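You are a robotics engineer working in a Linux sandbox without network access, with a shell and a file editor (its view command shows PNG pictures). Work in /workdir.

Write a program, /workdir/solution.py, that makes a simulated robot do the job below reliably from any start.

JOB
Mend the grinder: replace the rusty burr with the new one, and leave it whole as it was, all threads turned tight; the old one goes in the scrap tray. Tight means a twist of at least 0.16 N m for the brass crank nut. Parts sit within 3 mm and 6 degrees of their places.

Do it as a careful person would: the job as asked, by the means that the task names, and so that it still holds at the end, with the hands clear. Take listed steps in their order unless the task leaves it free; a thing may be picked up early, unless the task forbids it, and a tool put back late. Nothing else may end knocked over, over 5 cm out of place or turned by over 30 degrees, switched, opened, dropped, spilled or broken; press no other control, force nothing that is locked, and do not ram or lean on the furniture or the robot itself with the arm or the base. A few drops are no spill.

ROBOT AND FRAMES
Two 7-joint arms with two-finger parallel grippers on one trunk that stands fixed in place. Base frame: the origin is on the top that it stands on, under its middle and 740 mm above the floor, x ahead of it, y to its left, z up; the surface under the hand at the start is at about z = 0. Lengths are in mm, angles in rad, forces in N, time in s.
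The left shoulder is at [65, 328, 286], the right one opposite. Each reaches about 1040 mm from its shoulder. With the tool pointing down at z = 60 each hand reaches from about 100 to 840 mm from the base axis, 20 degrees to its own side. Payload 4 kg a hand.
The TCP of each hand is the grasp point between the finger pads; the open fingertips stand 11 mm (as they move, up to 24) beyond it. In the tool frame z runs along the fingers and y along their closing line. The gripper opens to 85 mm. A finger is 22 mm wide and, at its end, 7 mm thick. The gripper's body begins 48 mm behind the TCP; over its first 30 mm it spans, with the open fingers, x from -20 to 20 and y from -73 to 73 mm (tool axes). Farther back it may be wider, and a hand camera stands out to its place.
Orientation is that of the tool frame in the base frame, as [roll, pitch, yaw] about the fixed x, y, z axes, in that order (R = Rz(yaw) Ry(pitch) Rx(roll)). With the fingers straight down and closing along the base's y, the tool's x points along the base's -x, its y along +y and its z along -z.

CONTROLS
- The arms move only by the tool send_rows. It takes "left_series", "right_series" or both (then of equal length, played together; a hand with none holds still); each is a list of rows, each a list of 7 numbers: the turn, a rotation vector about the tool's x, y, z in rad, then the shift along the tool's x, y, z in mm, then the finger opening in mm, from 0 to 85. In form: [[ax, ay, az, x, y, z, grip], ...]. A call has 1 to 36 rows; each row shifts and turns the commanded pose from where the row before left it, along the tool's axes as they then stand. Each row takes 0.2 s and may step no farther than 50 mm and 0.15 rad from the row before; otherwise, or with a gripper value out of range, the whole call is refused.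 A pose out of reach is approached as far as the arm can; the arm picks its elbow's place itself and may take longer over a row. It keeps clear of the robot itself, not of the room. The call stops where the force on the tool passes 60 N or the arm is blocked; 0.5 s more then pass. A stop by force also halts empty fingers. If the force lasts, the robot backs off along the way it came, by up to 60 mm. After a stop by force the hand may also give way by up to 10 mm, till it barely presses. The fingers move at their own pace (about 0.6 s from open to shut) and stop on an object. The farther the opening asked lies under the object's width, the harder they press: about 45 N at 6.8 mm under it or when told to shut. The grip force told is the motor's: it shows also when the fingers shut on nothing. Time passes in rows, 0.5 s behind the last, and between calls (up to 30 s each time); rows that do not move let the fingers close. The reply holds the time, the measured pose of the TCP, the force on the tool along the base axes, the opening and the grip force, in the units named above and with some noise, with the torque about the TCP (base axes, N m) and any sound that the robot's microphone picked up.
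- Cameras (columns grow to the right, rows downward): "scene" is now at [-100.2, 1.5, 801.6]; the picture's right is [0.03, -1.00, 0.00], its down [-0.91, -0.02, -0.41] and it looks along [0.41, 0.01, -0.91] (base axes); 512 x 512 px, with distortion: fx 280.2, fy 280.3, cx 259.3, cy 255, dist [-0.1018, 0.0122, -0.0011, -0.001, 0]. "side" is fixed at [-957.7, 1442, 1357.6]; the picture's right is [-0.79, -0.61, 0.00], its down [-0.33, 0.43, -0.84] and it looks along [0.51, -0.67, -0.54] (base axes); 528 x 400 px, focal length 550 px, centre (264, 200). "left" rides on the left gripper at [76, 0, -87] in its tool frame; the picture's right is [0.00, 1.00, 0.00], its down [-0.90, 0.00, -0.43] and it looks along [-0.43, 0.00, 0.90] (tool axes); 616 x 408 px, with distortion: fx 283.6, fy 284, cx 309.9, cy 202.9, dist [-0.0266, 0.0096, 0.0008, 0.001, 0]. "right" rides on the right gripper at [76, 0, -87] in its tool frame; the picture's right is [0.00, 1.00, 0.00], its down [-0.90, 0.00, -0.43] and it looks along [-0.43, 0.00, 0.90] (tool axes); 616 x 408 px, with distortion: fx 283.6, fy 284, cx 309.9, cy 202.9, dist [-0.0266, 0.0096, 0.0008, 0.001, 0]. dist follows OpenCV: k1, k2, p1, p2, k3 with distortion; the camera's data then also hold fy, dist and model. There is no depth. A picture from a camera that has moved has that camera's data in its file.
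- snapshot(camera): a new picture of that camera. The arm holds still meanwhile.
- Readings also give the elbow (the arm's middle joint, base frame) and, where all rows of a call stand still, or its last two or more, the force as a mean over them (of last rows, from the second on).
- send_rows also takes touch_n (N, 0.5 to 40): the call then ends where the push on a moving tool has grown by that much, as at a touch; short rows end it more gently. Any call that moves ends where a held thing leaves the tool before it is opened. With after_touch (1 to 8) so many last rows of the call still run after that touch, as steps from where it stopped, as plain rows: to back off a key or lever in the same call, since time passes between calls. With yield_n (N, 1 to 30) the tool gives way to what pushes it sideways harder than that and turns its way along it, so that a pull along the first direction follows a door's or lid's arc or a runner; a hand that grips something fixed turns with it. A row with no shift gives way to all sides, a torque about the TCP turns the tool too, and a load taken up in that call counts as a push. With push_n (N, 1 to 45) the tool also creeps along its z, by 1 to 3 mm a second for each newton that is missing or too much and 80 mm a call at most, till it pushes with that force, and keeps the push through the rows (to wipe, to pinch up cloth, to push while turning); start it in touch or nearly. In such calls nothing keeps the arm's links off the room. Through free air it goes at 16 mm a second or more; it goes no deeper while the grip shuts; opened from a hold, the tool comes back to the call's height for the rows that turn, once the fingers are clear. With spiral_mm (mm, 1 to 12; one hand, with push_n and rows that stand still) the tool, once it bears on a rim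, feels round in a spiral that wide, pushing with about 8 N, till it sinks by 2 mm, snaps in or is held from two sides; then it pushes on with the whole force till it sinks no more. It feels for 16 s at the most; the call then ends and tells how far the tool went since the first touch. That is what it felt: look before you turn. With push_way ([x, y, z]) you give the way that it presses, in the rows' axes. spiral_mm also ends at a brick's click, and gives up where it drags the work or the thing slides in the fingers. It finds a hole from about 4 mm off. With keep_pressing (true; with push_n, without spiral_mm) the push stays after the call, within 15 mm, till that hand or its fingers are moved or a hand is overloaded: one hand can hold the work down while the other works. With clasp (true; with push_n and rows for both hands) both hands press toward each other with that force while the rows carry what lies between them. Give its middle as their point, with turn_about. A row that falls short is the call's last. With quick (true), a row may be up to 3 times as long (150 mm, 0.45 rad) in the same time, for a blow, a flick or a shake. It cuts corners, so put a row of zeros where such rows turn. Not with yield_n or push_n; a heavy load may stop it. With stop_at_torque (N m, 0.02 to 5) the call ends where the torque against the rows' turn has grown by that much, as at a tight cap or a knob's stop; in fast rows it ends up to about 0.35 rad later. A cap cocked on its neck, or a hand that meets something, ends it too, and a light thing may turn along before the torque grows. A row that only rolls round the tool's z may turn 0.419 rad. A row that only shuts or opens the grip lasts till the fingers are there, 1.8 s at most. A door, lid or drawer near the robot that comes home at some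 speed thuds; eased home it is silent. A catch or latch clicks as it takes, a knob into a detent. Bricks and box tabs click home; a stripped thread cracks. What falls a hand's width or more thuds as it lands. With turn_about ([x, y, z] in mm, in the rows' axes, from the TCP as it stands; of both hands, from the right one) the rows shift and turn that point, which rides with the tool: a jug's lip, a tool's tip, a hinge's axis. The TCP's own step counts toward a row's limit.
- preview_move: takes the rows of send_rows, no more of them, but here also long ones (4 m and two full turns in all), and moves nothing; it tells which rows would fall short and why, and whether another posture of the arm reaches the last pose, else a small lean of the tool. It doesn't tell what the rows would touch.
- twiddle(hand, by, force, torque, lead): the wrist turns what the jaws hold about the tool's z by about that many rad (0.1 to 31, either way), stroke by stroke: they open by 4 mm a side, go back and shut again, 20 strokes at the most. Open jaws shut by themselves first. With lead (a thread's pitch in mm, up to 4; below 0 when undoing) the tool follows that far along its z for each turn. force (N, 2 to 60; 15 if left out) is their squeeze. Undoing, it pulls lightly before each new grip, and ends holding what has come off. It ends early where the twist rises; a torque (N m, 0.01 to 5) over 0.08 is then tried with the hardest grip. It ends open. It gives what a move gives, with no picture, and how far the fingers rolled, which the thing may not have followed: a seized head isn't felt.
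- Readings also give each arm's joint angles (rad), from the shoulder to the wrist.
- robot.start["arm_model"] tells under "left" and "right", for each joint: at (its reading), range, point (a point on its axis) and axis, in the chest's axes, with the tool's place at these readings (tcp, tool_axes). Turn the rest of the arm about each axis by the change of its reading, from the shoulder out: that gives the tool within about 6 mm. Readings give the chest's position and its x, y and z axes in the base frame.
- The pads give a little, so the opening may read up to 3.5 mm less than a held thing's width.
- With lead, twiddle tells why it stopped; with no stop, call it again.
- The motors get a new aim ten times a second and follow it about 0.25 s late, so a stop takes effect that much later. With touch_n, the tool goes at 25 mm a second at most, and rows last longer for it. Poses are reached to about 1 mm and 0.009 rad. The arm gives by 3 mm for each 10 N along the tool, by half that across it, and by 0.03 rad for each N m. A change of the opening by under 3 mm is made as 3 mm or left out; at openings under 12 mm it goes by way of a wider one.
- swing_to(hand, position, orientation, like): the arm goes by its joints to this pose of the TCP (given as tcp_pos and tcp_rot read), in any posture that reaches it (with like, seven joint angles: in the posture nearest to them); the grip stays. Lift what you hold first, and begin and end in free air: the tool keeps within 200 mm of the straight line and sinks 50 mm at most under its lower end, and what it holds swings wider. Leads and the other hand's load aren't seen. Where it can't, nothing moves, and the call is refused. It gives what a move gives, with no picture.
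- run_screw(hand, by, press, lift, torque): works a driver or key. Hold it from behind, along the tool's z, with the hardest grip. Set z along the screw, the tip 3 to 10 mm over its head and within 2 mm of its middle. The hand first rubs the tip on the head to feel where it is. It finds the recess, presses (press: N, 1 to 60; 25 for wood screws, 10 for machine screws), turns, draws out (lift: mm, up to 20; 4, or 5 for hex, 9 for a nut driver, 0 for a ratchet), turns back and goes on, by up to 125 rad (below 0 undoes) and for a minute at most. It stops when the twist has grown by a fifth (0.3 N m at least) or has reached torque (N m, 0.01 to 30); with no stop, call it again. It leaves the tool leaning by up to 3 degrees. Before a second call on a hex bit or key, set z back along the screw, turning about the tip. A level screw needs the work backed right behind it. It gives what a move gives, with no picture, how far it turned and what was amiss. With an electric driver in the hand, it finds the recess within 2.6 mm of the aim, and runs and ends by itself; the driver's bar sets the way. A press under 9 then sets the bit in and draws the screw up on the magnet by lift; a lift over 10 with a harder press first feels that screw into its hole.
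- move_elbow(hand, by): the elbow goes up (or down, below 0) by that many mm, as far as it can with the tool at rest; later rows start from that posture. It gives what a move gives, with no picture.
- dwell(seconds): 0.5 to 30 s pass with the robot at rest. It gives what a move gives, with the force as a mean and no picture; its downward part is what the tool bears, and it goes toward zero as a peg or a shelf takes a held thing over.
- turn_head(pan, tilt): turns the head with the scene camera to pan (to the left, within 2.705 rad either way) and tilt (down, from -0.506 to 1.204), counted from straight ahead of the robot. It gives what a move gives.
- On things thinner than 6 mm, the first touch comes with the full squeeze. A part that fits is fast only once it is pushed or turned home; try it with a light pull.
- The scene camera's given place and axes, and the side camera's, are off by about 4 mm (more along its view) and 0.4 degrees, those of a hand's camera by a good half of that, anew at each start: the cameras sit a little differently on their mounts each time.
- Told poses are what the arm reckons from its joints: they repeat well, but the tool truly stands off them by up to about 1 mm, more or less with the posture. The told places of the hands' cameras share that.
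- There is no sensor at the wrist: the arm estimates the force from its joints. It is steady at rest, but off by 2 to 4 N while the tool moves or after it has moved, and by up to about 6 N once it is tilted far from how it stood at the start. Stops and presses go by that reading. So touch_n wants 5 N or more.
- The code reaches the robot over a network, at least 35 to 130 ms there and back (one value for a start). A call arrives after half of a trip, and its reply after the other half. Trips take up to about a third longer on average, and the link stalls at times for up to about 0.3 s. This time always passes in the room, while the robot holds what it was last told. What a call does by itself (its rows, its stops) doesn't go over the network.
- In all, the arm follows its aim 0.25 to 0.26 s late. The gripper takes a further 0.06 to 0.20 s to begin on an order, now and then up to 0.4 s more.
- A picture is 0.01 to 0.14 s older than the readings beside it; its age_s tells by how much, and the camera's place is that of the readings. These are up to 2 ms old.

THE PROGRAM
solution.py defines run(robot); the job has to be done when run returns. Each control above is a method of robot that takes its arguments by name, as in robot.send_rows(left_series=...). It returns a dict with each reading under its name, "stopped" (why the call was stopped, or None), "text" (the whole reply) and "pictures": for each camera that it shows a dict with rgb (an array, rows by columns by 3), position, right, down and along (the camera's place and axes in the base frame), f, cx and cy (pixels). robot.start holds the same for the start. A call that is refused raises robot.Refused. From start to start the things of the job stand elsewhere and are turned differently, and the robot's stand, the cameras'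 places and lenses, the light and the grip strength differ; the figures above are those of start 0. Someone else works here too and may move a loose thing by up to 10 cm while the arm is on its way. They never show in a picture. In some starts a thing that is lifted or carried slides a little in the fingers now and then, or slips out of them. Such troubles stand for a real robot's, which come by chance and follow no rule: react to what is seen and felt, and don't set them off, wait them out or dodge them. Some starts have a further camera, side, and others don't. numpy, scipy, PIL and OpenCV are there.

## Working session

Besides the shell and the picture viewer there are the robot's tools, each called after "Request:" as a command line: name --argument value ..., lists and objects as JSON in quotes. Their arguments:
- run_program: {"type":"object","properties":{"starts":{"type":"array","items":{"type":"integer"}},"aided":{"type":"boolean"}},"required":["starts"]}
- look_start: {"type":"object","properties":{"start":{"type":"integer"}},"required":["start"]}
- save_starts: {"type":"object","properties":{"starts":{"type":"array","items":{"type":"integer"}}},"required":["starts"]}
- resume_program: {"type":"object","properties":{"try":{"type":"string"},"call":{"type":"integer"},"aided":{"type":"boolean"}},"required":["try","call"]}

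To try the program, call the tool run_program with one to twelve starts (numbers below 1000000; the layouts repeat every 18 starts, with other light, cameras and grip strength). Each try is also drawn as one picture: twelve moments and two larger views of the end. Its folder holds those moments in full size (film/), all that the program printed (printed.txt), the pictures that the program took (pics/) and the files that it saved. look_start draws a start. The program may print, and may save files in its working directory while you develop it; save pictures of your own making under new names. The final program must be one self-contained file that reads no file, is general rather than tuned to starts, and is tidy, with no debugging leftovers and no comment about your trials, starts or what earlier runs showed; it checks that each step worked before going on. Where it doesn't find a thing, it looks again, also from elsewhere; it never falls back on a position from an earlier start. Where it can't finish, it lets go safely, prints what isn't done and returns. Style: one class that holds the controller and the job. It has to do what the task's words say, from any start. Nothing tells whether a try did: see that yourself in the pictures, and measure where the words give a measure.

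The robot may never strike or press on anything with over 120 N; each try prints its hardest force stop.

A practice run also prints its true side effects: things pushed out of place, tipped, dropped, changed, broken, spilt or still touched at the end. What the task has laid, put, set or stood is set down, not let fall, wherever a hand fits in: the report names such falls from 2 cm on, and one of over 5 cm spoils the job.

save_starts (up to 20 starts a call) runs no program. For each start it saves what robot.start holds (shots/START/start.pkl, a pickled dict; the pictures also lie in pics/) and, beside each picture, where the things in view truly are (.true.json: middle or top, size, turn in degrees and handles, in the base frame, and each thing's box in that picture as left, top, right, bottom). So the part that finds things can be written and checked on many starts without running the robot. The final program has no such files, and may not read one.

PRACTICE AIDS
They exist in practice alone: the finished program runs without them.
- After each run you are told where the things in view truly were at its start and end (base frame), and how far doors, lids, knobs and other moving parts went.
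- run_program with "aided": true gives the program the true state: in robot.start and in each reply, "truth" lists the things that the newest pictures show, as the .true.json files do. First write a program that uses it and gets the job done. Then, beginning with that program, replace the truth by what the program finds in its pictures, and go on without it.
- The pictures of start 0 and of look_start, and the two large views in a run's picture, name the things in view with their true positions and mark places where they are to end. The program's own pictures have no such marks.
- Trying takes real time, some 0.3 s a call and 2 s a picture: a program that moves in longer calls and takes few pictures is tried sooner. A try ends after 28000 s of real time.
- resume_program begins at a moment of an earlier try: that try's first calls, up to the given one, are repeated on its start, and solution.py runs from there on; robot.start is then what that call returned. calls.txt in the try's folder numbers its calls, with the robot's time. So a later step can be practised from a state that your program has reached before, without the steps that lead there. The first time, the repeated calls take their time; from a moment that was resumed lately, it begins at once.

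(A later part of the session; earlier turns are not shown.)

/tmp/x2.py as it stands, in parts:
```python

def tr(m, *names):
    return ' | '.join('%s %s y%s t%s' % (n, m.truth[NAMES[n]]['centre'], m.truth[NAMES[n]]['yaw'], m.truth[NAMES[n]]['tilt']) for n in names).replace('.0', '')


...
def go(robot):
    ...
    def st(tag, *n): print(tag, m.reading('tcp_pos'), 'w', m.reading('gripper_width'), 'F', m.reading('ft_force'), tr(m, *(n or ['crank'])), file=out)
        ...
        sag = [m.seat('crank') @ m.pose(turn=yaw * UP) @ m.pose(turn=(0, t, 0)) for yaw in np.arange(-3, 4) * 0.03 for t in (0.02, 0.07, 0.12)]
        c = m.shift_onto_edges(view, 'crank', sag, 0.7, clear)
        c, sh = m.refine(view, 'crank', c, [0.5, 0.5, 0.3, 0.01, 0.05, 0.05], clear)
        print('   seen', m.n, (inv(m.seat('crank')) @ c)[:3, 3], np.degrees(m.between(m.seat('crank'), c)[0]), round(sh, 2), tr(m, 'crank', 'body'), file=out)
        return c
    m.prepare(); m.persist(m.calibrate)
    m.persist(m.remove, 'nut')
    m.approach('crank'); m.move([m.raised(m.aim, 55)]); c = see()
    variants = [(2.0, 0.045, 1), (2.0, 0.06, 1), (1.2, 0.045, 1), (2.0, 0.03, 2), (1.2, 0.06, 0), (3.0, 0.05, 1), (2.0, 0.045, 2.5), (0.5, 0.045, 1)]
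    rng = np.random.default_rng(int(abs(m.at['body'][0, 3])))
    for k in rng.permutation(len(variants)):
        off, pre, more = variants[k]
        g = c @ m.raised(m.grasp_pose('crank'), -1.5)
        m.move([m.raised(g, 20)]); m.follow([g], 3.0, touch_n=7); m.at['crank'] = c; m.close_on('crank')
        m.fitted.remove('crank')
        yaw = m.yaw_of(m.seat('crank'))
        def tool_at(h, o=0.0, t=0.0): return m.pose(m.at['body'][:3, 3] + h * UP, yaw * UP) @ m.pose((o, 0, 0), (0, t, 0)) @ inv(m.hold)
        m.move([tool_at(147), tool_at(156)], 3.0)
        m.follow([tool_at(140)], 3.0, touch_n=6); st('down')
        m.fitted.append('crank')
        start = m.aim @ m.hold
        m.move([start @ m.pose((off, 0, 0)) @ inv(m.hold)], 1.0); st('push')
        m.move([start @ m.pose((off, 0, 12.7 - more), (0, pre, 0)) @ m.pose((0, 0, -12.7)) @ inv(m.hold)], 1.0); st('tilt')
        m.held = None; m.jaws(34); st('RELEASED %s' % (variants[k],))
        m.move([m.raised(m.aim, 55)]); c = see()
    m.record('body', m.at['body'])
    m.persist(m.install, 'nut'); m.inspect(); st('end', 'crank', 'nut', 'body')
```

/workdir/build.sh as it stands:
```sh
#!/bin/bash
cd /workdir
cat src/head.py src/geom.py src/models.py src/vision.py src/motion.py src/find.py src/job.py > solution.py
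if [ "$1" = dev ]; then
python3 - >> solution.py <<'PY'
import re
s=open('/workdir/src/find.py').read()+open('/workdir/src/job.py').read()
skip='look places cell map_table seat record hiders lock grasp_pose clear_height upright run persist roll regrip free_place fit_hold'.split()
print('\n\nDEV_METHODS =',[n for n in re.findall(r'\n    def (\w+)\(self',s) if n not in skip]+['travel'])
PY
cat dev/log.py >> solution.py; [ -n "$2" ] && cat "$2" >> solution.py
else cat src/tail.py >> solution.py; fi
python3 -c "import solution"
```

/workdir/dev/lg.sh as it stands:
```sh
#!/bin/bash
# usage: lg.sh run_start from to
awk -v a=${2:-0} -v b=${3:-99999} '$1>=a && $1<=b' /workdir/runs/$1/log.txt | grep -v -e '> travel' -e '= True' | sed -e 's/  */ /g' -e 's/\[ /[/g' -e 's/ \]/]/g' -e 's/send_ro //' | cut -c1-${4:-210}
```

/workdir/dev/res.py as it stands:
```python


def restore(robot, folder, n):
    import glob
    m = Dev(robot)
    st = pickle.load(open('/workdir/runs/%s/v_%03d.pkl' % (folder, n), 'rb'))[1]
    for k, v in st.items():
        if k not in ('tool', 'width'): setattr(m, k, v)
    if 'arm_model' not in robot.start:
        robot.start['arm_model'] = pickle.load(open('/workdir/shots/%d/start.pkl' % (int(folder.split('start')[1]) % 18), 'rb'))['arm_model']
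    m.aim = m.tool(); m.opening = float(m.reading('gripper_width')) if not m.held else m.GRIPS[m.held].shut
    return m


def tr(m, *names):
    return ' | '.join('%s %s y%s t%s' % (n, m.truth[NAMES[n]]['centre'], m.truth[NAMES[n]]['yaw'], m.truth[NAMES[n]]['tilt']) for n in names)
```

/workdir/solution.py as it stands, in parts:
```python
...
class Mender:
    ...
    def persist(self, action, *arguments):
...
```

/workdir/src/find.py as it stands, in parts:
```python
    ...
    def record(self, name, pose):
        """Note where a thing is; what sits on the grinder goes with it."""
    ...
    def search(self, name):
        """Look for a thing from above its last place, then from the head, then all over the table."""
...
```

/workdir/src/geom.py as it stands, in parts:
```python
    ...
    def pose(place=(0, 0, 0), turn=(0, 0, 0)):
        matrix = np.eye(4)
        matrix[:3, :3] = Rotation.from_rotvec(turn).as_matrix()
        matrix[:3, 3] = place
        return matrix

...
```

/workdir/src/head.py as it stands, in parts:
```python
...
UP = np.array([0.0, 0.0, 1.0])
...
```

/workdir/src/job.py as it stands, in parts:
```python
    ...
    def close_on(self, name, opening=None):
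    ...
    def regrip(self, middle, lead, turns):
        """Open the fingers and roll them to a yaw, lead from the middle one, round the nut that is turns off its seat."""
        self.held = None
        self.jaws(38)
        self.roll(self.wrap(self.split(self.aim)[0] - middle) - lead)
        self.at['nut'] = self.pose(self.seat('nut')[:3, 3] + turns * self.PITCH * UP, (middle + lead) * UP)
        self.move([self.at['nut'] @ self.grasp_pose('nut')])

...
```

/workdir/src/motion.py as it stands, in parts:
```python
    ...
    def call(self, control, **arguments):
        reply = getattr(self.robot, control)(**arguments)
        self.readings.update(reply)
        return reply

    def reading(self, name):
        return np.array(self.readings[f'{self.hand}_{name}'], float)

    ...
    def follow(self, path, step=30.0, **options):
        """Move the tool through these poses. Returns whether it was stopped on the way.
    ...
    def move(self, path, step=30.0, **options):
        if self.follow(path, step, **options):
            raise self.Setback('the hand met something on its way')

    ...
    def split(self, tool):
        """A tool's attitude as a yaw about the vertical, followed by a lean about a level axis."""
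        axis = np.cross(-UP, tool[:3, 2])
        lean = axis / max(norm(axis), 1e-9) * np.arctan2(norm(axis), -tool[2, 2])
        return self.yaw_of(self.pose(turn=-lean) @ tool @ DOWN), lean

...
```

```bash
cd /workdir && dev/lg.sh 026_start12 312 345 170; echo; dev/lg.sh 026_start15 310 375 170
```

```text
 317.4 #192 15 12 [511.7 -206.3 96.4] w 49.9 F [-0.1 0.5 0.7] q [-0.2 0.7 -0.7 1.7 0.6 0.9 -0.8] ez 598 
 317.4 > find nut
 317.4 #193 PIC 20
 317.4 > locate nut
 317.4 refine nut share 0.88 [511.7 -206.1 0.1] tilt 0.0 est-true [0.7 -1.1 -0.4] tilt 0
 318.4 #194 1 [511.6 -206.6 96.5] w 49.9 F [-0.2 0. 0.5] q [-0.2 0.7 -0.7 1.7 0.6 0.9 -0.8] ez 598 
 321.0 #195 6 8 [511.4 -206. 45.4] w 49.9 F [0. 0. 1.3] q [-0.1 0.8 -0.6 1.8 0.6 0.8 -0.8] ez 574 
 321.7 #196 1 [511.7 -206.5 44.] w 49.9 F [-0.4 -0.5 1.4] q [-0.1 0.8 -0.6 1.7 0.6 0.8 -0.8] ez 575 
 322.5 #197 1 [511.6 -206.4 43.9] w 49.9 F [-0.4 -0.6 1.5] q [-0.1 0.8 -0.6 1.7 0.6 0.8 -0.8] ez 573 
 324.4 #198 7 7 [512.2 -206.2 24.7] w 49.9 F [-0.2 1.1 1.2] q [-0.1 0.9 -0.6 1.8 0.7 0.7 -0.8] ez 563 
 324.4 > close_on nut
 325.6 #199 1 [512. -206.2 24.8] w 28.9 F [0.5 1.4 1.] q [-0.1 0.9 -0.6 1.8 0.7 0.7 -0.9] ez 564 
 327.0 #200 4 [511.3 -206.2 70.6] w 28.9 F [-0.1 1.3 -3.1] q [-0.1 0.8 -0.6 1.7 0.6 0.8 -0.8] ez 589 est-true [-0. -0.3 0.4] tilt 0 
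 327.0 #201 PIC 21
 327.0 > measure_hold
 327.0 fit_hold share 0.94 [0.1 0.4 24.7] tilt 0.0 est-true [0.5 -0.7 0.4] tilt 0
 327.0 fit_hold share 0.94 [0. 0.4 24.8] tilt 0.1 est-true [0.5 -0.7 0.3] tilt 0
 327.0 > slide_on
 328.8 !! SLID nut [-0.4 -0.3 17.6] -> [-3.7 -0.4 189.4] true [509.0, -207.0, 8.0] 104.0 0
 328.8 #202 14 [511.9 -207.1 197.4] w 20.0 F [-0.1 0.9 -0.8] q [-0.2 0.6 -0.8 1.6 0.5 1.1 -0.7] ez 634 est-true [3.1 -0.6 172.2] tilt 0 heard: thud; stopped in row 5 (rig
 328.8 !! RAISED Setback the nut has slipped out of the fingers
 328.8 > recover
 331.0 #203 6 15 [511.6 -207.1 240.1] w 20.0 F [0.5 -0.5 -1.4] q [-0.2 0.6 -0.8 1.5 0.4 1.3 -0.6] ez 645 
 332.2 #204 1 [511.7 -207.1 240.2] w 85.3 F [0.6 -0.4 -1.3] q [-0.2 0.6 -0.8 1.5 0.4 1.3 -0.6] ez 645 
 332.2 > search nut
 332.2 > glance nut
 332.2 > overlook
 333.9 #205 5 [511. -206.6 269.6] w 85.3 F [0.4 -0.4 1.] q [-0.3 0.6 -0.9 1.4 0.4 1.4 -0.3] ez 642 
 333.9 #206 PIC 22
 333.9 > locate nut inf
 333.9 refine nut share 0.69 [509.1 -208.6 -0.] tilt 0.0 est-true [0.1 -1.6 -0.5] tilt 0
 333.9 > install nut
 333.9 > take nut
 333.9 > approach nut
 335.2 #207 1 [511.6 -206.4 269.8] w 50.4 F [0.1 -1. 0.4] q [-0.3 0.6 -0.9 1.4 0.4 1.4 -0.3] ez 642 
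 336.6 #208 4 [509.3 -208.3 270.2] w 50.4 F [0.5 0.8 -1.3] q [-0.3 0.5 -0.9 1.4 0.4 1.3 -0.4] ez 648 
 344.2 #209 18 12 [509.2 -208.4 94.9] w 50.4 F [-0.2 -0.3 0.6] q [-0.2 0.8 -0.7 1.7 0.6 0.9 -0.6] ez 596 
 344.2 > find nut
 344.2 #210 PIC 23
 344.2 > locate nut
 344.2 refine nut share 0.82 [509.4 -207.9 -0.1] tilt 0.0 est-true [0.4 -0.9 -0.6] tilt 0

 310.8 #194 1 [589.6 146.4 220.5] w 50.1 F [-0.2 -1.1 -0.5] q [0.8 0.8 0.9 1.3 -0.6 1.3 0.2] ez 590 
 313.3 #195 9 [677.2 305.9 240.3] w 50.1 F [-0.1 0. 0.4] q [0.4 0.9 0.9 0.9 -0.7 1.6 0.3] ez 541 
 319.7 !! MOVED brass crank nut [676.0, 307.0, 8.0] -> [674.0, 308.0, 8.0] -74.0 0
 319.7 #196 15 12 [677.3 306.4 94.1] w 50.1 F [0.2 0.2 2.] q [0.4 1. 0.9 1.1 -0.7 1.3 0.4] ez 498 
 319.7 > find nut
 319.7 !! MOVED brass crank nut [674.0, 308.0, 8.0] -> [660.0, 316.0, 8.0] -74.0 0
 319.7 #197 PIC 20
 319.7 > locate nut
 319.7 refine nut share 0.24 [677.9 307.4 -0.1] tilt 0.0 est-true [17.9 -8.6 -0.6] tilt 0
 319.7 spot nut score 1.00 [665.6 309.5 0.] est-true [5.6 -6.5 -0.5] tilt 0
 319.7 refine nut share 0.86 [668. 311.6 -0.1] tilt 0.0 est-true [8. -4.4 -0.6] tilt 0
 320.7 !! MOVED brass crank nut [660.0, 316.0, 8.0] -> [595.0, 355.0, 8.0] -75.0 0
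 320.7 #198 1 [667.5 310.7 95.3] w 50.1 F [-0.1 -0.3 0.8] q [0.4 1. 0.9 1.2 -0.7 1.3 0.4] ez 505 
 323.3 #199 5 8 [668.6 311.5 45.5] w 50.1 F [-0.3 -1.5 -0.2] q [0.4 1.1 0.8 1.2 -0.8 1.2 0.5] ez 481 
 324.1 #200 1 [668.8 311.4 43.6] w 50.1 F [-0.4 -1.2 0.2] q [0.4 1.1 0.8 1.2 -0.8 1.2 0.5] ez 480 
 324.9 #201 1 [667.6 311.5 43.4] w 50.1 F [1.3 -0.8 0.4] q [0.4 1.1 0.8 1.2 -0.8 1.2 0.4] ez 480 
 325.7 #202 1 [667.6 311.4 43.5] w 50.1 F [1.3 -0.8 0.5] q [0.4 1.1 0.8 1.2 -0.8 1.2 0.4] ez 480 
 326.5 #203 1 [667.6 311.6 43.4] w 50.1 F [1.2 -1.1 0.4] q [0.4 1.1 0.8 1.2 -0.8 1.2 0.5] ez 481 
 327.3 #204 1 [668.8 311.1 43.7] w 50.1 F [0.3 -1. 0.5] q [0.4 1.1 0.8 1.2 -0.8 1.2 0.4] ez 480 
 329.3 #205 7 7 [667.3 312.2 24.8] w 50.1 F [0.6 -0.5 1.5] q [0.4 1.1 0.8 1.2 -0.8 1.1 0.5] ez 471 
 329.3 > close_on nut
 330.4 #206 1 [667.3 312.2 24.7] w 20.0 F [1.1 -0.9 1.] q [0.4 1.1 0.8 1.2 -0.8 1.1 0.4] ez 471 
 331.6 #207 1 [667.2 312.2 24.7] w 50.1 F [1.1 -0.9 1.] q [0.4 1.1 0.8 1.2 -0.8 1.1 0.4] ez 471 
 331.6 !! RAISED Setback the fingers did not close on the nut
 331.6 > recover
 340.9 #208 27 15 [666.8 311.7 241.4] w 50.1 F [1. -0.1 0.6] q [0.4 0.9 0.9 0.9 -0.7 1.6 0.3] ez 552 
 340.9 > install nut
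 340.9 > take nut
 340.9 > approach nut
 341.7 #209 1 [666.9 311.5 240.9] w 50.1 F [1. -0.2 0.6] q [0.4 0.9 0.9 0.9 -0.7 1.6 0.3] ez 552 
 343.0 #210 3 [667.8 311.5 240.9] w 50.1 F [-0.1 -0.2 0.9] q [0.4 0.9 0.9 0.9 -0.7 1.6 0.3] ez 550 
 349.4 #211 15 12 [668.2 310.8 95.3] w 50.1 F [-0.2 -0.4 2.] q [0.4 1. 0.9 1.2 -0.7 1.3 0.4] ez 503 
 349.4 > find nut
 349.4 #212 PIC 21
 349.4 > locate nut
 349.4 refine nut share 0.02 [668.8 315.8 -0.1] tilt 0.0 est-true [73.8 -39.2 -0.6] tilt 0
 349.4 spot nut score 0.77 [593.8 346.8 0.] est-true [-1.2 -8.2 -0.5] tilt 0
 349.4 refine nut share 0.54 [596.7 354.2 0.] tilt 0.0 est-true [1.7 -0.8 -0.5] tilt 0
 349.4 = False
 351.4 #213 5 [596.2 354.2 95.5] w 50.1 F [0.5 -0.5 1.3] q [0.4 0.9 0.9 1.5 -0.7 1.1 0.6] ez 548 
 351.4 > find nut
 351.4 #214 PIC 22
 351.4 > locate nut
 351.4 refine nut share 0.86 [596.7 354.3 -0.] tilt 0.0 est-true [1.7 -0.7 -0.5] tilt 0
 352.4 #215 1 [597.3 353.8 95.7] w 50.1 F [0.2 -0.4 1.1] q [0.4 0.9 0.9 1.5 -0.7 1.1 0.6] ez 548 
 355.1 #216 6 8 [596.7 354.6 44.8] w 50.1 F [0.5 -0.9 -0.8] q [0.4 1. 0.8 1.5 -0.8 1. 0.6] ez 525 
 355.8 #217 1 [597.1 353.9 43.9] w 50.1 F [0.7 -1. -0.4] q [0.4 1. 0.8 1.5 -0.8 1. 0.6] ez 523 
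 356.6 #218 1 [597. 354.3 43.6] w 50.1 F [0.7 -0.8 -0.5] q [0.4 1. 0.8 1.5 -0.8 1. 0.6] ez 522 
 358.6 #219 7 7 [596.4 354.5 24.8] w 50.1 F [0.8 -1.3 1.8] q [0.4 1. 0.8 1.5 -0.8 1. 0.7] ez 512 
 358.6 > close_on nut
 359.6 #220 1 [596.3 354.5 24.7] w 28.9 F [0.2 -0.8 1.8] q [0.4 1. 0.8 1.5 -0.8 1. 0.7] ez 512 
 361.0 #221 4 [596.4 354.1 70.2] w 20.0 F [0.3 -0.2 -1.4] q [0.4 0.9 0.8 1.5 -0.8 1.1 0.6] ez 538 est-true [-1.2 -2.9 45.] tilt 0 stopped in row 4 (left hand): the held t
 361.0 !! RAISED Setback the nut has slipped out of the fingers
 361.0 > recover
 368.4 #222 22 15 [595.6 353.9 240.4] w 20.0 F [0.2 -0.1 -1.7] q [0.4 0.7 1. 1.3 -0.6 1.4 0.5] ez 600 
 369.8 #223 1 [595.7 353.7 239.6] w 85.2 F [0.2 0.1 -1.4] q [0.4 0.7 1. 1.3 -0.6 1.4 0.5] ez 600 
 369.8 > search nut
 369.8 > glance nut
 369.8 > overlook
 371.1 #224 3 [596.2 354.5 269.4] w 85.2 F [0.3 -0.8 -0.7] q [0.4 0.7 1. 1.2 -0.6 1.5 0.5] ez 606 
 371.1 #225 PIC 23
 371.1 > locate nut inf
 371.1 refine nut share 0.78 [599.8 356.2 -0.] tilt 0.0 est-true [1.8 -0.8 -0.5] tilt 0
 371.1 > install nut
 371.1 > take nut
 371.1 > approach nut
 372.5 #226 1 [596.2 354.4 269.2] w 50.4 F [0.3 -0.9 -0.7] q [0.4 0.7 1. 1.2 -0.6 1.5 0.5] ez 606 
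 373.8 #227 3 [599.8 356.5 269.2] w 50.4 F [-0.2 -1.7 -0.2] q [0.4 0.7 1. 1.2 -0.6 1.5 0.5] ez 603 
```

```bash
cd /workdir && dev/lg.sh 026_start12 470 516 150; sed -n '/^#* *3[0-9][0-9]/p' runs/026_start12/calls.txt | sed -n '1,3p' | cut -c1-300; ls runs/026_start12 | head -20
```

```text
 472.2 #282 9 [561.4 -31.8 183.6] w 28.9 F [-4.5 -1.2 0.7] q [1. 1. 1.3 1.2 -0.9 1.5 -1.] ez 507 est-true [-0.9 0.9 -0.7] tilt 0 
 473.6 #283 1 [561.6 -31.5 183.7] w 38.5 F [-0.5 0.4 0.5] q [1.1 1. 1.3 1.2 -0.9 1.5 -1.] ez 508 
 476.6 #284 9 [562.7 -33.8 183.5] w 38.5 F [0.4 0.1 0.9] q [0.1 1. -1.1 1.1 0.8 1.5 1.1] ez 524 
 477.4 #285 1 [562.6 -32.7 184.1] w 38.5 F [0.6 -0.1 0.] q [0.1 1. -1.1 1.1 0.8 1.5 1.1] ez 524 
 477.4 > close_on nut 27
 478.4 #286 1 [562.2 -33. 184.2] w 29.1 F [0. -2.1 0.4] q [0.1 1. -1.1 1.1 0.8 1.5 1.1] ez 523 
 480.5 #287 7 [562.4 -32.2 183.6] w 29.9 F [0. -2.2 1.5] q [0.7 0.8 0.4 1.2 -0.3 1.3 -0.1] ez 589 est-true [0.2 -0.2 -1.] tilt 0 
 481.9 #288 1 [562.6 -31.9 182.6] w 38.0 F [-0.3 -0.5 0.3] q [0.7 0.8 0.4 1.2 -0.3 1.3 -0.1] ez 587 
 483.1 #289 3 [562.6 -32. 182.6] w 38.0 F [-0.4 1.2 -0.1] q [0.7 0.8 0.3 1.2 -0.2 1.3 0.1] ez 589 
 483.9 #290 1 [562.5 -33.2 183.7] w 38.0 F [-0.3 1. -0.2] q [0.7 0.8 0.3 1.2 -0.2 1.3 0.1] ez 591 
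 483.9 > twist
 484.8 #291 1 [561.7 -32.5 183.2] w 38.0 F [-0.4 0.8 0.8] q [0.7 0.8 0.3 1.2 -0.2 1.3 0.1] ez 590 
 485.5 #292 1 [561.9 -32.8 183.5] w 38.0 F [-0.1 1.3 -0.4] q [0.7 0.8 0.3 1.2 -0.2 1.3 0.1] ez 591 
 486.3 #293 1 [563. -33.3 183.5] w 38.0 F [-0.1 0.5 0.1] q [0.7 0.8 0.3 1.2 -0.2 1.3 0.] ez 590 
 487.1 #294 1 [562.3 -33.4 183.4] w 38.0 F [0.4 1. 0.5] q [0.7 0.8 0.3 1.2 -0.2 1.3 0.] ez 590 
 487.8 #295 1 [562.4 -33.4 183.7] w 38.0 F [-0.1 1.5 0.2] q [0.7 0.8 0.3 1.2 -0.2 1.3 -0.] ez 589 
 488.8 #296 2 [562.5 -33. 183.7] w 38.0 F [0.6 0.7 0.4] q [0.7 0.8 0.3 1.2 -0.2 1.3 0.1] ez 591 
 488.8 > close_on nut
 489.8 #297 1 [561.9 -32. 183.8] w 29.6 F [-0.8 2.7 0.3] q [0.7 0.8 0.3 1.2 -0.2 1.3 0.1] ez 591 
 490.6 #298 1 [562. -32. 183.6] w 29.1 F [-1. 2. 0.1] q [0.7 0.8 0.3 1.1 -0.2 1.3 0.1] ez 589 est-true [-0.2 -0.1 -0.9] tilt 0 
 491.3 #299 1 [561.9 -32. 183.5] w 29.1 F [0.9 2.4 0.2] q [0.7 0.8 0.3 1.2 -0.2 1.3 0.1] ez 591 est-true [-0.2 0. -1.] tilt 0 
 492.1 #300 1 [561.9 -32. 183.5] w 28.9 F [-1.2 2.4 -0.4] q [0.7 0.8 0.3 1.2 -0.2 1.3 0.] ez 591 est-true [-0.2 0. -1.] tilt 0 
 492.9 #301 1 [561.9 -32.1 183.5] w 28.9 F [-2.1 2.3 0.] q [0.7 0.8 0.3 1.2 -0.2 1.3 0.] ez 590 est-true [-0.2 -0. -1.] tilt 0 
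 493.6 #302 1 [561.9 -32.1 183.5] w 28.9 F [-2. 2.4 0.1] q [0.7 0.8 0.3 1.2 -0.2 1.3 -0.] ez 590 est-true [-0.2 -0. -1.] tilt 0 
 493.6 = 0.15399999999999997
 494.6 #303 1 [562.8 -33.2 183.5] w 38.0 F [0.9 -0.9 -0.2] q [0.7 0.8 0.3 1.2 -0.2 1.3 -0.] ez 590 
 496.6 #304 7 [562.3 -32.7 183.8] w 38.0 F [-0.2 0.1 0.4] q [0.1 1. -1.1 1.1 0.8 1.5 1.1] ez 523 
 497.4 #305 1 [562.4 -33. 183.4] w 38.0 F [0. -0.2 0.6] q [0.1 1. -1.1 1.1 0.8 1.5 1.1] ez 523 
 497.4 > close_on nut 27
 498.4 #306 1 [562.4 -33.3 183.4] w 29.6 F [0.6 -0.2 0.3] q [0.1 1. -1.1 1.1 0.8 1.5 1.1] ez 524 
 501.4 #307 9 [561.9 -32.6 183.1] w 29.6 F [-0.7 -2.5 -0.5] q [1. 1. 1.3 1.2 -0.9 1.6 -1.] ez 505 est-true [-0. -0.8 -1.] tilt 0 
 502.4 #308 1 [562.2 -32.9 182.2] w 38.0 F [-0.2 1.2 0.4] q [1. 1. 1.3 1.2 -0.9 1.5 -1.] ez 504 
 504.4 #309 5 [563. -33.1 182.4] w 38.0 F [-1.2 0.1 0.6] q [0.6 0.7 0.1 1.2 -0.1 1.2 0.] ez 594 
 505.2 #310 1 [561.7 -33.3 183.1] w 38.0 F [-0.6 0. 0.3] q [0.6 0.7 0.1 1.2 -0.1 1.2 0.] ez 594 
 505.2 > twist
 506.0 #311 1 [562.2 -32.8 183.] w 38.0 F [-0.9 -0.1 -0.1] q [0.6 0.7 0.1 1.2 -0.1 1.2 -0.] ez 594 
 506.7 #312 1 [562.1 -33.3 182.7] w 38.0 F [-1.2 0. 1.3] q [0.6 0.7 0.1 1.2 -0.1 1.2 -0.] ez 593 
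 507.5 #313 1 [562. -33. 183.3] w 38.0 F [-0.2 0.1 0.1] q [0.6 0.7 0.1 1.2 -0.1 1.2 -0.1] ez 593 
 508.2 #314 1 [561.9 -33.4 183.4] w 38.0 F [-0.5 0.5 0.1] q [0.6 0.7 0.1 1.2 -0.1 1.2 -0.1] ez 594 
 509.0 #315 1 [562. -33.5 183.3] w 38.0 F [0.3 0.5 -1.3] q [0.6 0.7 0.1 1.2 -0.1 1.2 -0.1] ez 594 
 510.0 #316 2 [562.3 -33.2 183.2] w 38.0 F [0. 1. -0.2] q [0.6 0.7 0.1 1.2 -0.1 1.2 0.] ez 594 
 510.0 > close_on nut
 510.9 #317 1 [561.9 -32.1 183.1] w 29.6 F [-1.8 2.6 0.] q [0.6 0.7 0.1 1.2 -0.1 1.2 0.] ez 594 
 511.7 #318 1 [561.4 -32.4 183.1] w 29.6 F [-1.5 0.5 0.] q [0.6 0.7 0.1 1.2 -0.1 1.2 -0.] ez 594 est-true [-0.6 -0.3 -0.7] tilt 0 
 512.5 #319 1 [561.8 -32.2 183.1] w 29.6 F [-2.4 0.1 0.8] q [0.6 0.7 0.1 1.2 -0.1 1.2 -0.] ez 593 est-true [-0.2 -0.2 -0.7] tilt 0 
 513.2 #320 1 [561.9 -32.2 183.1] w 29.1 F [-0.1 2. -0.9] q [0.6 0.7 0.1 1.2 -0.1 1.2 -0.1] ez 594 est-true [-0.1 -0.2 -0.7] tilt 0 
 514.0 #321 1 [561.6 -32.3 183.1] w 29.1 F [-0.2 3.2 -0.6] q [0.6 0.7 0.1 1.2 -0.1 1.2 -0.1] ez 595 est-true [-0.4 -0.2 -0.7] tilt 0 
 514.8 #322 1 [561.5 -32.4 183.1] w 29.1 F [-0.9 1.5 -0.7] q [0.6 0.7 0.1 1.2 -0.1 1.2 -0.1] ez 595 est-true [-0.5 -0.3 -0.7] tilt 0 
 514.8 = 0.08800000000000002
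 515.7 #323 1 [561.9 -33. 183.5] w 38.0 F [-1.3 0.5 -0.6] q [0.6 0.7 0.1 1.2 -0.1 1.2 -0.1] ez 595 
300 480.5 s send_rows
301 481.9 s send_rows
302 483.1 s send_rows
calls.txt
exp.txt
film
film.png
log.txt
pics
printed.txt
solution.py
v_001.pkl
v_002.pkl
v_003.pkl
v_004.pkl
v_005.pkl
v_006.pkl
v_007.pkl
v_008.pkl
v_009.pkl
v_010.pkl
v_011.pkl
v_012.pkl
```

```bash
cd /workdir && grep -e ' 505.2 ' -e ' 504.4 ' runs/026_start12/calls.txt; ls runs/026_start12/v_* | tail -n 3; cat > /tmp/x.py <<'E'


def run(robot):
    m = restore(robot, '026_start12', 26); m.held = None; m.opening = 38
    m.fitted = ['old burr', 'hopper', 'crank', 'nut']; m.record('body', m.at['body'])
    middle = m.split(m.aim)[0]
    for lead, shut in ((0.0, 20), (0.15, 0)):
        m.regrip(middle, lead, 0.0)
        start = m.aim; T = []
        for gripping in (False, True):
            if gripping: m.move([start]); m.close_on('nut', shut + 0.01)
            t = []
            for turn in np.arange(1, 16) * 0.04:
                m.follow([start @ m.pose(turn=turn * UP)]); t.append((m.reading('torque')[2], m.reading('gripper_width'), m.reading('grip_force'), *m.reading('ft_force')[:2]))
            T.append(np.array(t))
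        print('open', (T[0][:, 0] * 100).round().astype(int)); print('diff', ((T[1][:, 0] - T[0][:, 0]) * 100).round().astype(int)); print('w', T[1][:, 1], T[1][0, 2], np.abs(T[1][:, 3:]).max()); print(tr(m, 'nut', 'body'))
    m.regrip(middle, 0.4, 0.0)
    r = m.call('twiddle', hand=m.hand, by=0.8, force=40, torque=0.25, lead=1.25); print(r['stopped'], '|', [l for l in r['text'].split('\n') if not l.startswith(('left', 'right', 'chest', 'head', 'truth'))], m.reading('joint angles'), tr(m, 'nut', 'body'))
E
cat dev/res.py /tmp/x.py > /tmp/x2.py; ./build.sh dev /tmp/x2.py
```

```text
322 504.4 s send_rows
323 505.2 s send_rows
runs/026_start12/v_025.pkl
runs/026_start12/v_026.pkl
runs/026_start12/v_027.pkl
```

Request:
resume_program --try "026_start12" --call 323 --aided true

```text
start 12: the program ran to its end; ended at 578 s after 74 calls; force stops 0; side effects: none; picture: runs/027_start12/film.png
truly, at the start (base frame, mm): spice grinder body middle [562.0, -32.0, 86.0], turned 58.0 degrees; new burr middle [413.0, 87.0, 11.0], turned 80.0 degrees; copper hopper middle [562.0, -32.0, 105.0], turned 58.0 degrees; grinder crank middle [582.0, 0.0, 162.0], turned 58.0 degrees; brass crank nut middle [562.0, -32.0, 166.0], turned 58.0 degrees; rusty burr middle [562.0, -32.0, 86.0], turned 58.0 degrees; scrap tray top [803.0, -92.0, 4.0], turned 35.0 degrees
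truly, at the end (base frame, mm): spice grinder body middle [562.0, -32.0, 86.0], turned 58.0 degrees; new burr middle [413.0, 87.0, 11.0], turned 80.0 degrees; copper hopper middle [562.0, -32.0, 105.0], turned 58.0 degrees; grinder crank middle [583.0, -1.0, 161.0], turned 56.0 degrees; brass crank nut middle [562.0, -32.0, 166.0], turned 124.0 degrees; rusty burr middle [562.0, -32.0, 86.0], turned 58.0 degrees; scrap tray top [803.0, -92.0, 4.0], turned 35.0 degrees; scrap tray middle [803.0, -92.0, 11.0], turned 35.0 degrees; spice grinder leaflet middle [830.0, 241.0, 133.0], turned 6.0 degrees
open [10 10  8 10  7 14 16  8 12  9 19 25 23 24 17]
diff [27 17  9 17 31 48 45 43 47 48 30 23 17  8 13]
w [29.6 29.6 29.1 29.1 28.9 29.1 29.1 29.6 29.6 29.6 29.9 29.9 29.9 29.6 29.6] 33.3 3.9
nut [562.0, -32.0, 166.0] y124.0 t0 | body [562.0, -32.0, 86.0] y58.0 t0
open [21 33 34 25 34 31 27 28 26 19 17 16  4  0 18]
diff [ 25   9   4   5  -3 -18 -12   4  13  44  54  56  52  48  26]
w [29.6 29.9 29.9 29.6 29.6 29.6 29.1 29.1 28.9 29.1 29.1 29.6 29.6 29.6 29.9] 38.1 4.5
nut [562.0, -32.0, 166.0] y124.0 t0 | body [562.0, -32.0, 86.0] y58.0 t0
the twist at the wrist rose to the torque asked for | ['time_s: 577.5', 'fingers rolled: 0.035', 'strokes: 2', 'stopped: the twist at the wrist rose to the torque asked for'] [ 0.3  0.8 -0.4  1.1  0.3  1.3  0.1] nut [562.0, -32.0, 166.0] y124.0 t0 | body [562.0, -32.0, 86.0] y58.0 t0
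```

```bash
cd /workdir && for f in runs/026_*/exp.txt; do tail -n 2 $f | grep -o -e 'seen.*body' -e 'crank.*| nut' | tr '\n' ' '; echo; done; python3 - <<'E'
import glob,re
for f in sorted(glob.glob('runs/026_*/exp.txt')):
    L=open(f).read().split('\n')
    out=[]
    for i,l in enumerate(L):
        if l.startswith('RELEASED'):
            F=re.findall(r'\[([^\]]*)\]',L[i-1])[1].split()
            F0=re.findall(r'\[([^\]]*)\]',l)[1].split()
            import numpy as np
            d=np.array(F,float)-np.array(F0,float)
            out.append((round(d[2],1),round(float(np.hypot(*d[:2])),1),re.search(r' t(\d+)',L[i-1]).group(1),re.search(r' t(\d+)',L[i+1]).group(1)))
    print(f[5:15],*['%s/%s:%s>%s'%o for o in sorted(out)])
E
```

```text
seen 19 [-0.3 -0.3  0. ] [-0.   5.2  2.1] 0.91 crank [201, 50, 161] y-64 t8 | body crank [199, 49, 161] y-67 t6 | nut 
seen 19 [ 0.2  0.3 -0. ] [ 0.1  4.7 -1. ] 0.81 crank [731, -194, 161] y-13 t6 | body crank [731, -196, 161] y-15 t6 | nut 
seen 19 [-0.1 -0.1  0. ] [ 0.   3.4 -0.1] 0.82 crank [582, 0, 162] y57 t5 | body crank [583, 0, 161] y56 t6 | nut 
seen 19 [-0.1 -0.2  0. ] [-0.   4.   0.7] 0.8 crank [579, 148, 161] y172 t5 | body crank [579, 149, 161] y170 t6 | nut 
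seen 19 [-0.   0.1  0. ] [-0.2  4.2 -0.4] 0.83 crank [600, -195, 161] y-1 t6 | body crank [600, -197, 161] y-3 t6 | nut 
seen 19 [ 0.1 -0.1 -0.1] [0.2 2.7 0.3] 0.8 crank [459, -117, 162] y-13 t4 | body crank [459, -117, 162] y-13 t4 | nut 
seen 19 [-0.1 -0.2 -0. ] [-0.1  3.7 -0.5] 0.85 crank [608, -158, 161] y45 t6 | body crank [609, -159, 161] y42 t6 | nut 
026_start0 1.7/1.0:6>8 2.6/3.7:4>4 2.8/3.1:5>6 3.5/4.9:4>5 4.0/4.0:4>4 5.1/4.2:4>5 6.2/5.9:5>6 9.1/3.6:5>5
026_start1 1.1/3.0:3>6 1.4/2.8:5>6 1.8/4.0:5>6 2.3/2.5:5>6 2.5/1.8:5>8 3.1/3.2:3>4 4.3/1.6:4>6 4.4/1.7:3>7
026_start1 -0.7/1.8:6>7 2.1/1.4:5>6 2.4/1.1:4>6 2.8/5.0:5>6 3.2/6.6:4>6 3.4/4.0:4>4 3.5/4.3:5>5 3.6/4.1:4>8
026_start1 0.3/3.0:6>7 1.0/2.5:4>6 1.3/3.9:4>5 1.4/2.7:5>5 2.4/0.5:4>4 2.9/3.1:3>6 3.5/1.3:4>5 3.7/2.0:4>4
026_start2 -0.2/0.7:5>5 1.7/3.8:4>5 2.0/1.6:4>5 2.1/2.9:4>6 3.0/3.9:5>5 3.1/3.1:4>4 3.3/4.4:4>4 3.5/6.6:5>5
026_start3 1.8/0.4:4>6 1.9/3.2:5>6 2.9/1.0:7>9 3.3/4.9:4>4 3.6/2.7:4>4 4.1/3.0:5>6 4.1/3.9:4>4 6.1/3.9:4>6
026_start9 0.6/2.1:5>5 2.1/4.1:4>5 2.1/4.4:5>5 2.3/3.9:5>6 2.6/1.4:5>6 3.1/3.8:4>6 3.6/5.2:5>5 5.0/5.0:5>6
```

```bash
cd /workdir && python3 - <<'E'
s=open('runs/026_start0/solution.py').read()
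s=s[s.index('\n\ndef tr(m'):]
s=s.replace("variants = [(2.0, 0.045, 1), (2.0, 0.06, 1), (1.2, 0.045, 1), (2.0, 0.03, 2), (1.2, 0.06, 0), (3.0, 0.05, 1), (2.0, 0.045, 2.5), (0.5, 0.045, 1)]",
"variants = [(2.0, 0.03, 4, 0), (2.0, 0.015, 5, 0), (2.0, 0.0, 6, 0), (1.0, 0.03, 4, 0), (0.0, 0.02, 5, 0), (2.0, 0.03, 4, 1), (3.0, 0.03, 4, 0), (2.0, 0.03, 4, 2), (2.0, 0.035, 3, 0), (2.0, 0.03, 4, 3), (2.0, 0.01, 8, 0)]")
s=s.replace("off, pre, more = variants[k]","off, pre, more, mode = variants[k]")
s=s.replace("""        m.move([start @ m.pose((off, 0, 0)) @ inv(m.hold)], 1.0); st('push')
        m.move([start @ m.pose((off, 0, 12.7 - more), (0, pre, 0)) @ m.pose((0, 0, -12.7)) @ inv(m.hold)], 1.0); st('tilt')
""","""        def at(o, t, d, y=0.0): return start @ m.pose((o, 0, 12.7 - d), (0, 0, y)) @ m.pose(turn=(0, t, 0)) @ m.pose((0, 0, -12.7)) @ inv(m.hold)
        m.move([at(off, -0.04 * (mode == 3), -1.0 * (mode == 3))], 1.0); st('push')
        if mode == 3: m.move([at(off, -0.02, more)], 1.0); st('press')
        m.move([at(off, pre, more)], 1.0); st('tilt')
        if mode == 1: m.move([at(off, pre + 0.015, 1)], 1.0); st('ease')
        if mode == 2: m.move([at(off, pre, more, y) for y in (0.05, -0.05, 0.03, 0)], 1.0); st('wiggle')
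""")
s=s[:s.index("    m.record('body', m.at['body'])\n    m.persist(m.install")]
open('/tmp/x2.py','w').write(s)
E
./build.sh dev /tmp/x2.py; cat > dev/crk.py <<'E'
import glob,re,collections,sys,numpy as np
res=collections.defaultdict(list)
for f in sorted(glob.glob('runs/%s_*/exp.txt'%sys.argv[1])):
    L=open(f).read().split('\n')
    for i,l in enumerate(L):
        if l.startswith('RELEASED') and 'seen' in L[i+1]:
            v=re.search(r'\(.*?\)',l).group(0)
            zt=lambda l:re.search(r'crank \[\S+ \S+ (\d+)\] \S+ t(\d+)',l).groups()
            seen=re.findall(r'\[([^\]]*)\]',L[i+1])[1].split()[1]
            F=lambda l:np.array(re.findall(r'\[([^\]]*)\]',l)[1].split(),float)
            res[v].append('%.0fN:%s>%s(%s)'%((F(L[i-1])-F(l))[2],zt(L[i-1])[1],zt(L[i+1])[1],seen))
for v in sorted(res): print(v,*res[v])
E
```

```text
(no output)
```

Request:
run_program --starts '[4,6,8,11,13,14,16]' --aided true

```text
start 4: the program ran to its end; ended at 223 s after 151 calls; force stops 0; side effects: none; picture: runs/028_start4/film.png
truly, at the start (base frame, mm): spice grinder body middle [537.0, -209.0, 86.0], turned -3.0 degrees; new burr middle [491.0, -90.0, 11.0], turned -62.0 degrees; copper hopper middle [537.0, -209.0, 105.0], turned -3.0 degrees; grinder crank middle [575.0, -211.0, 162.0], turned -3.0 degrees; brass crank nut middle [537.0, -209.0, 166.0], turned -3.0 degrees; rusty burr middle [537.0, -209.0, 86.0], turned -3.0 degrees; scrap tray top [825.0, -56.0, 4.0], turned 8.0 degrees; spice grinder leaflet middle [730.0, 181.0, 133.0], turned 6.0 degrees; scrap tray middle [825.0, -56.0, 11.0], turned 8.0 degrees
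truly, at the end (base frame, mm): spice grinder body middle [537.0, -209.0, 86.0], turned -3.0 degrees; new burr middle [491.0, -90.0, 11.0], turned -62.0 degrees; copper hopper middle [537.0, -209.0, 105.0], turned -3.0 degrees; grinder crank middle [575.0, -211.0, 162.0], turned -3.0 degrees; brass crank nut middle [537.0, -209.0, 173.0], turned -158.0 degrees; rusty burr middle [537.0, -209.0, 86.0], turned -3.0 degrees; scrap tray top [825.0, -56.0, 4.0], turned 8.0 degrees; spice grinder leaflet middle [730.0, 181.0, 133.0], turned 6.0 degrees; scrap tray middle [825.0, -56.0, 11.0], turned 8.0 degrees
Trying again: the nut has slipped out of the fingers.
EXC Failed('the nut is nowhere to be seen') 1236

start 6: the program ran to its end; ended at 364 s after 230 calls; force stops 0; side effects: none; picture: runs/028_start6/film.png
truly, at the start (base frame, mm): spice grinder body middle [389.0, -122.0, 86.0], turned -11.0 degrees; new burr middle [231.0, 6.0, 11.0], turned -150.0 degrees; copper hopper middle [389.0, -122.0, 105.0], turned -11.0 degrees; grinder crank middle [426.0, -130.0, 162.0], turned -11.0 degrees; brass crank nut middle [389.0, -122.0, 166.0], turned -11.0 degrees; rusty burr middle [389.0, -122.0, 86.0], turned -11.0 degrees; scrap tray top [638.0, -75.0, 4.0], turned 31.0 degrees; spice grinder leaflet middle [611.0, 148.0, 133.0], turned -1.0 degrees
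truly, at the end (base frame, mm): spice grinder body middle [389.0, -123.0, 86.0], turned -11.0 degrees; new burr middle [231.0, 6.0, 11.0], turned -150.0 degrees; copper hopper middle [389.0, -123.0, 105.0], turned -11.0 degrees; grinder crank middle [426.0, -131.0, 162.0], turned -12.0 degrees; brass crank nut middle [541.0, -229.0, 8.0], turned 57.0 degrees; rusty burr middle [389.0, -123.0, 86.0], turned -11.0 degrees; scrap tray top [638.0, -75.0, 4.0], turned 31.0 degrees; scrap tray middle [638.0, -75.0, 11.0], turned 31.0 degrees; spice grinder leaflet middle [611.0, 148.0, 133.0], turned -1.0 degrees

start 8: the program ran to its end; ended at 355 s after 234 calls; force stops 0; side effects: none; picture: runs/028_start8/film.png
truly, at the start (base frame, mm): spice grinder body middle [375.0, -170.0, 86.0], turned -13.0 degrees; new burr middle [493.0, -26.0, 11.0], turned 106.0 degrees; copper hopper middle [375.0, -170.0, 105.0], turned -13.0 degrees; grinder crank middle [413.0, -178.0, 162.0], turned -13.0 degrees; brass crank nut middle [375.0, -170.0, 166.0], turned -13.0 degrees; rusty burr middle [375.0, -170.0, 86.0], turned -13.0 degrees; scrap tray top [659.0, -65.0, 4.0], turned -35.0 degrees; spice grinder leaflet middle [672.0, 153.0, 133.0], turned -7.0 degrees
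truly, at the end (base frame, mm): spice grinder body middle [375.0, -170.0, 86.0], turned -13.0 degrees; new burr middle [493.0, -26.0, 11.0], turned 106.0 degrees; copper hopper middle [375.0, -170.0, 105.0], turned -13.0 degrees; grinder crank middle [413.0, -178.0, 162.0], turned -13.0 degrees; brass crank nut middle [555.0, -191.0, 8.0], turned 65.0 degrees; rusty burr middle [375.0, -170.0, 86.0], turned -13.0 degrees; scrap tray top [659.0, -65.0, 4.0], turned -35.0 degrees; scrap tray middle [659.0, -65.0, 11.0], turned -35.0 degrees; spice grinder leaflet middle [672.0, 153.0, 133.0], turned -7.0 degrees

start 11: the program ran to its end; ended at 366 s after 235 calls; force stops 0; side effects: none; picture: runs/028_start11/film.png
truly, at the start (base frame, mm): spice grinder body middle [482.0, -149.0, 86.0], turned -41.0 degrees; new burr middle [432.0, -1.0, 11.0], turned 177.0 degrees; copper hopper middle [482.0, -149.0, 105.0], turned -41.0 degrees; grinder crank middle [511.0, -174.0, 162.0], turned -41.0 degrees; brass crank nut middle [482.0, -149.0, 166.0], turned -41.0 degrees; rusty burr middle [482.0, -149.0, 86.0], turned -41.0 degrees; scrap tray top [703.0, -23.0, 4.0], turned 34.0 degrees; spice grinder leaflet middle [638.0, 204.0, 133.0], turned 9.0 degrees
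truly, at the end (base frame, mm): spice grinder body middle [482.0, -149.0, 86.0], turned -41.0 degrees; new burr middle [432.0, -1.0, 11.0], turned 177.0 degrees; copper hopper middle [482.0, -149.0, 105.0], turned -41.0 degrees; grinder crank middle [511.0, -174.0, 162.0], turned -41.0 degrees; brass crank nut middle [617.0, -260.0, 8.0], turned 25.0 degrees; rusty burr middle [482.0, -149.0, 86.0], turned -41.0 degrees; scrap tray top [703.0, -23.0, 4.0], turned 34.0 degrees; scrap tray middle [703.0, -23.0, 11.0], turned 34.0 degrees; spice grinder leaflet middle [638.0, 204.0, 133.0], turned 9.0 degrees

start 13: the program ran to its end; ended at 373 s after 231 calls; force stops 0; side effects: none; picture: runs/028_start13/film.png
truly, at the start (base frame, mm): spice grinder body middle [591.0, -3.0, 86.0], turned -37.0 degrees; new burr middle [366.0, -82.0, 11.0], turned 32.0 degrees; copper hopper middle [591.0, -3.0, 105.0], turned -37.0 degrees; grinder crank middle [621.0, -26.0, 162.0], turned -37.0 degrees; brass crank nut middle [591.0, -3.0, 166.0], turned -37.0 degrees; scrap tray top [802.0, -142.0, 4.0], turned 94.0 degrees
truly, at the end (base frame, mm): spice grinder body middle [591.0, -3.0, 86.0], turned -37.0 degrees; new burr middle [366.0, -82.0, 11.0], turned 32.0 degrees; copper hopper middle [591.0, -3.0, 105.0], turned -37.0 degrees; grinder crank middle [621.0, -26.0, 162.0], turned -37.0 degrees; brass crank nut middle [525.0, -164.0, 8.0], turned 16.0 degrees; rusty burr middle [591.0, -3.0, 86.0], turned -37.0 degrees; scrap tray top [802.0, -142.0, 4.0], turned 94.0 degrees; scrap tray middle [802.0, -142.0, 11.0], turned 94.0 degrees; spice grinder leaflet middle [985.0, 168.0, 133.0], turned 12.0 degrees

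start 14: the program ran to its end; ended at 382 s after 234 calls; force stops 0; side effects: none; picture: runs/028_start14/film.png
truly, at the start (base frame, mm): spice grinder body middle [245.0, 66.0, 86.0], turned -65.0 degrees; new burr middle [162.0, 206.0, 11.0], turned 7.0 degrees; copper hopper middle [245.0, 66.0, 105.0], turned -65.0 degrees; grinder crank middle [261.0, 31.0, 162.0], turned -65.0 degrees; brass crank nut middle [245.0, 66.0, 166.0], turned -65.0 degrees; rusty burr middle [245.0, 66.0, 86.0], turned -65.0 degrees; scrap tray top [313.0, -183.0, 4.0], turned -93.0 degrees; spice grinder leaflet middle [565.0, -216.0, 133.0], turned -89.0 degrees; scrap tray middle [313.0, -183.0, 11.0], turned -93.0 degrees
truly, at the end (base frame, mm): spice grinder body middle [245.0, 66.0, 86.0], turned -65.0 degrees; new burr middle [162.0, 206.0, 11.0], turned 7.0 degrees; copper hopper middle [246.0, 66.0, 105.0], turned -65.0 degrees; grinder crank middle [262.0, 31.0, 161.0], turned -65.0 degrees; brass crank nut middle [448.0, 112.0, 8.0], turned 45.0 degrees; rusty burr middle [246.0, 66.0, 86.0], turned -65.0 degrees; scrap tray top [313.0, -183.0, 4.0], turned -93.0 degrees; scrap tray middle [313.0, -183.0, 11.0], turned -93.0 degrees; spice grinder leaflet middle [565.0, -216.0, 133.0], turned -89.0 degrees

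start 16: the program ran to its end; ended at 362 s after 231 calls; force stops 0; side effects: none; picture: runs/028_start16/film.png
truly, at the start (base frame, mm): spice grinder body middle [460.0, -60.0, 86.0], turned 33.0 degrees; new burr middle [277.0, -129.0, 11.0], turned -171.0 degrees; copper hopper middle [460.0, -60.0, 105.0], turned 33.0 degrees; grinder crank middle [492.0, -40.0, 162.0], turned 33.0 degrees; brass crank nut middle [460.0, -60.0, 166.0], turned 33.0 degrees; rusty burr middle [460.0, -60.0, 86.0], turned 33.0 degrees; scrap tray top [808.0, -179.0, 4.0], turned 3.0 degrees
truly, at the end (base frame, mm): spice grinder body middle [461.0, -60.0, 86.0], turned 33.0 degrees; new burr middle [277.0, -129.0, 11.0], turned -171.0 degrees; copper hopper middle [461.0, -60.0, 105.0], turned 33.0 degrees; grinder crank middle [493.0, -40.0, 162.0], turned 33.0 degrees; brass crank nut middle [542.0, -214.0, 8.0], turned 87.0 degrees; rusty burr middle [461.0, -60.0, 86.0], turned 33.0 degrees; scrap tray top [808.0, -179.0, 4.0], turned 3.0 degrees; spice grinder leaflet middle [792.0, 156.0, 133.0], turned -6.0 degrees; scrap tray middle [808.0, -179.0, 11.0], turned 3.0 degrees
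```

```bash
cd /workdir && python3 dev/crk.py 028
```

```text
(0.0, 0.02, 5, 0) 8N:3>5(3.8) 7N:3>4(2.9) 9N:4>6(3.9) 10N:3>5(3.5) 11N:3>6(4.1) 11N:2>5(4.3)
(1.0, 0.03, 4, 0) 7N:4>4(2.7) 5N:3>4(2.4) 10N:5>6(4.3) 7N:4>4(2.7) 8N:4>4(2.6) 9N:4>4(2.6)
(2.0, 0.0, 6, 0) 9N:4>4(2.6) 9N:2>5(3.4) 11N:3>6(3.8) 11N:4>4(2.4) 12N:2>9(7.3) 10N:4>4(2.9)
(2.0, 0.01, 8, 0) 11N:4>4(2.6) 9N:3>5(3.8) 16N:4>5(3.1) 14N:4>4(2.6) 17N:4>5(3.6) 17N:4>4(3.3)
(2.0, 0.015, 5, 0) 7N:4>4(2.6) 7N:2>4(2.5) 8N:4>4(2.2) 8N:3>5(3.5) 11N:3>5(4.) 12N:4>4(2.6)
(2.0, 0.03, 4, 0) 8N:4>4(2.7) 8N:4>4(2.3) 8N:4>4(2.1) 8N:4>4(2.3) 8N:7>8(6.4) 9N:4>5(3.9)
(2.0, 0.03, 4, 1) 2N:4>4(2.5) 2N:4>4(2.5) -2N:5>8(5.7) 2N:4>4(2.4) 2N:4>4(2.4) 2N:4>4(2.8)
(2.0, 0.03, 4, 2) 7N:4>4(2.6) 7N:4>4(2.5) 9N:4>6(3.9) 9N:4>4(2.5) 10N:4>4(2.5) 11N:4>4(2.8)
(2.0, 0.03, 4, 3) 5N:4>4(2.6) 4N:3>4(2.6) 7N:4>6(3.8) 6N:4>4(2.6) 6N:3>5(3.5) 8N:3>5(3.6)
(2.0, 0.035, 3, 0) 6N:3>5(3.5) 4N:4>5(3.8) 7N:4>6(4.) 7N:4>4(2.3) 6N:4>4(2.4) 7N:4>4(2.8)
(3.0, 0.03, 4, 0) 8N:4>4(2.7) 6N:3>5(3.5) 10N:4>9(6.4) 9N:4>4(2.2) 9N:4>4(2.4) 8N:4>4(2.8)
```

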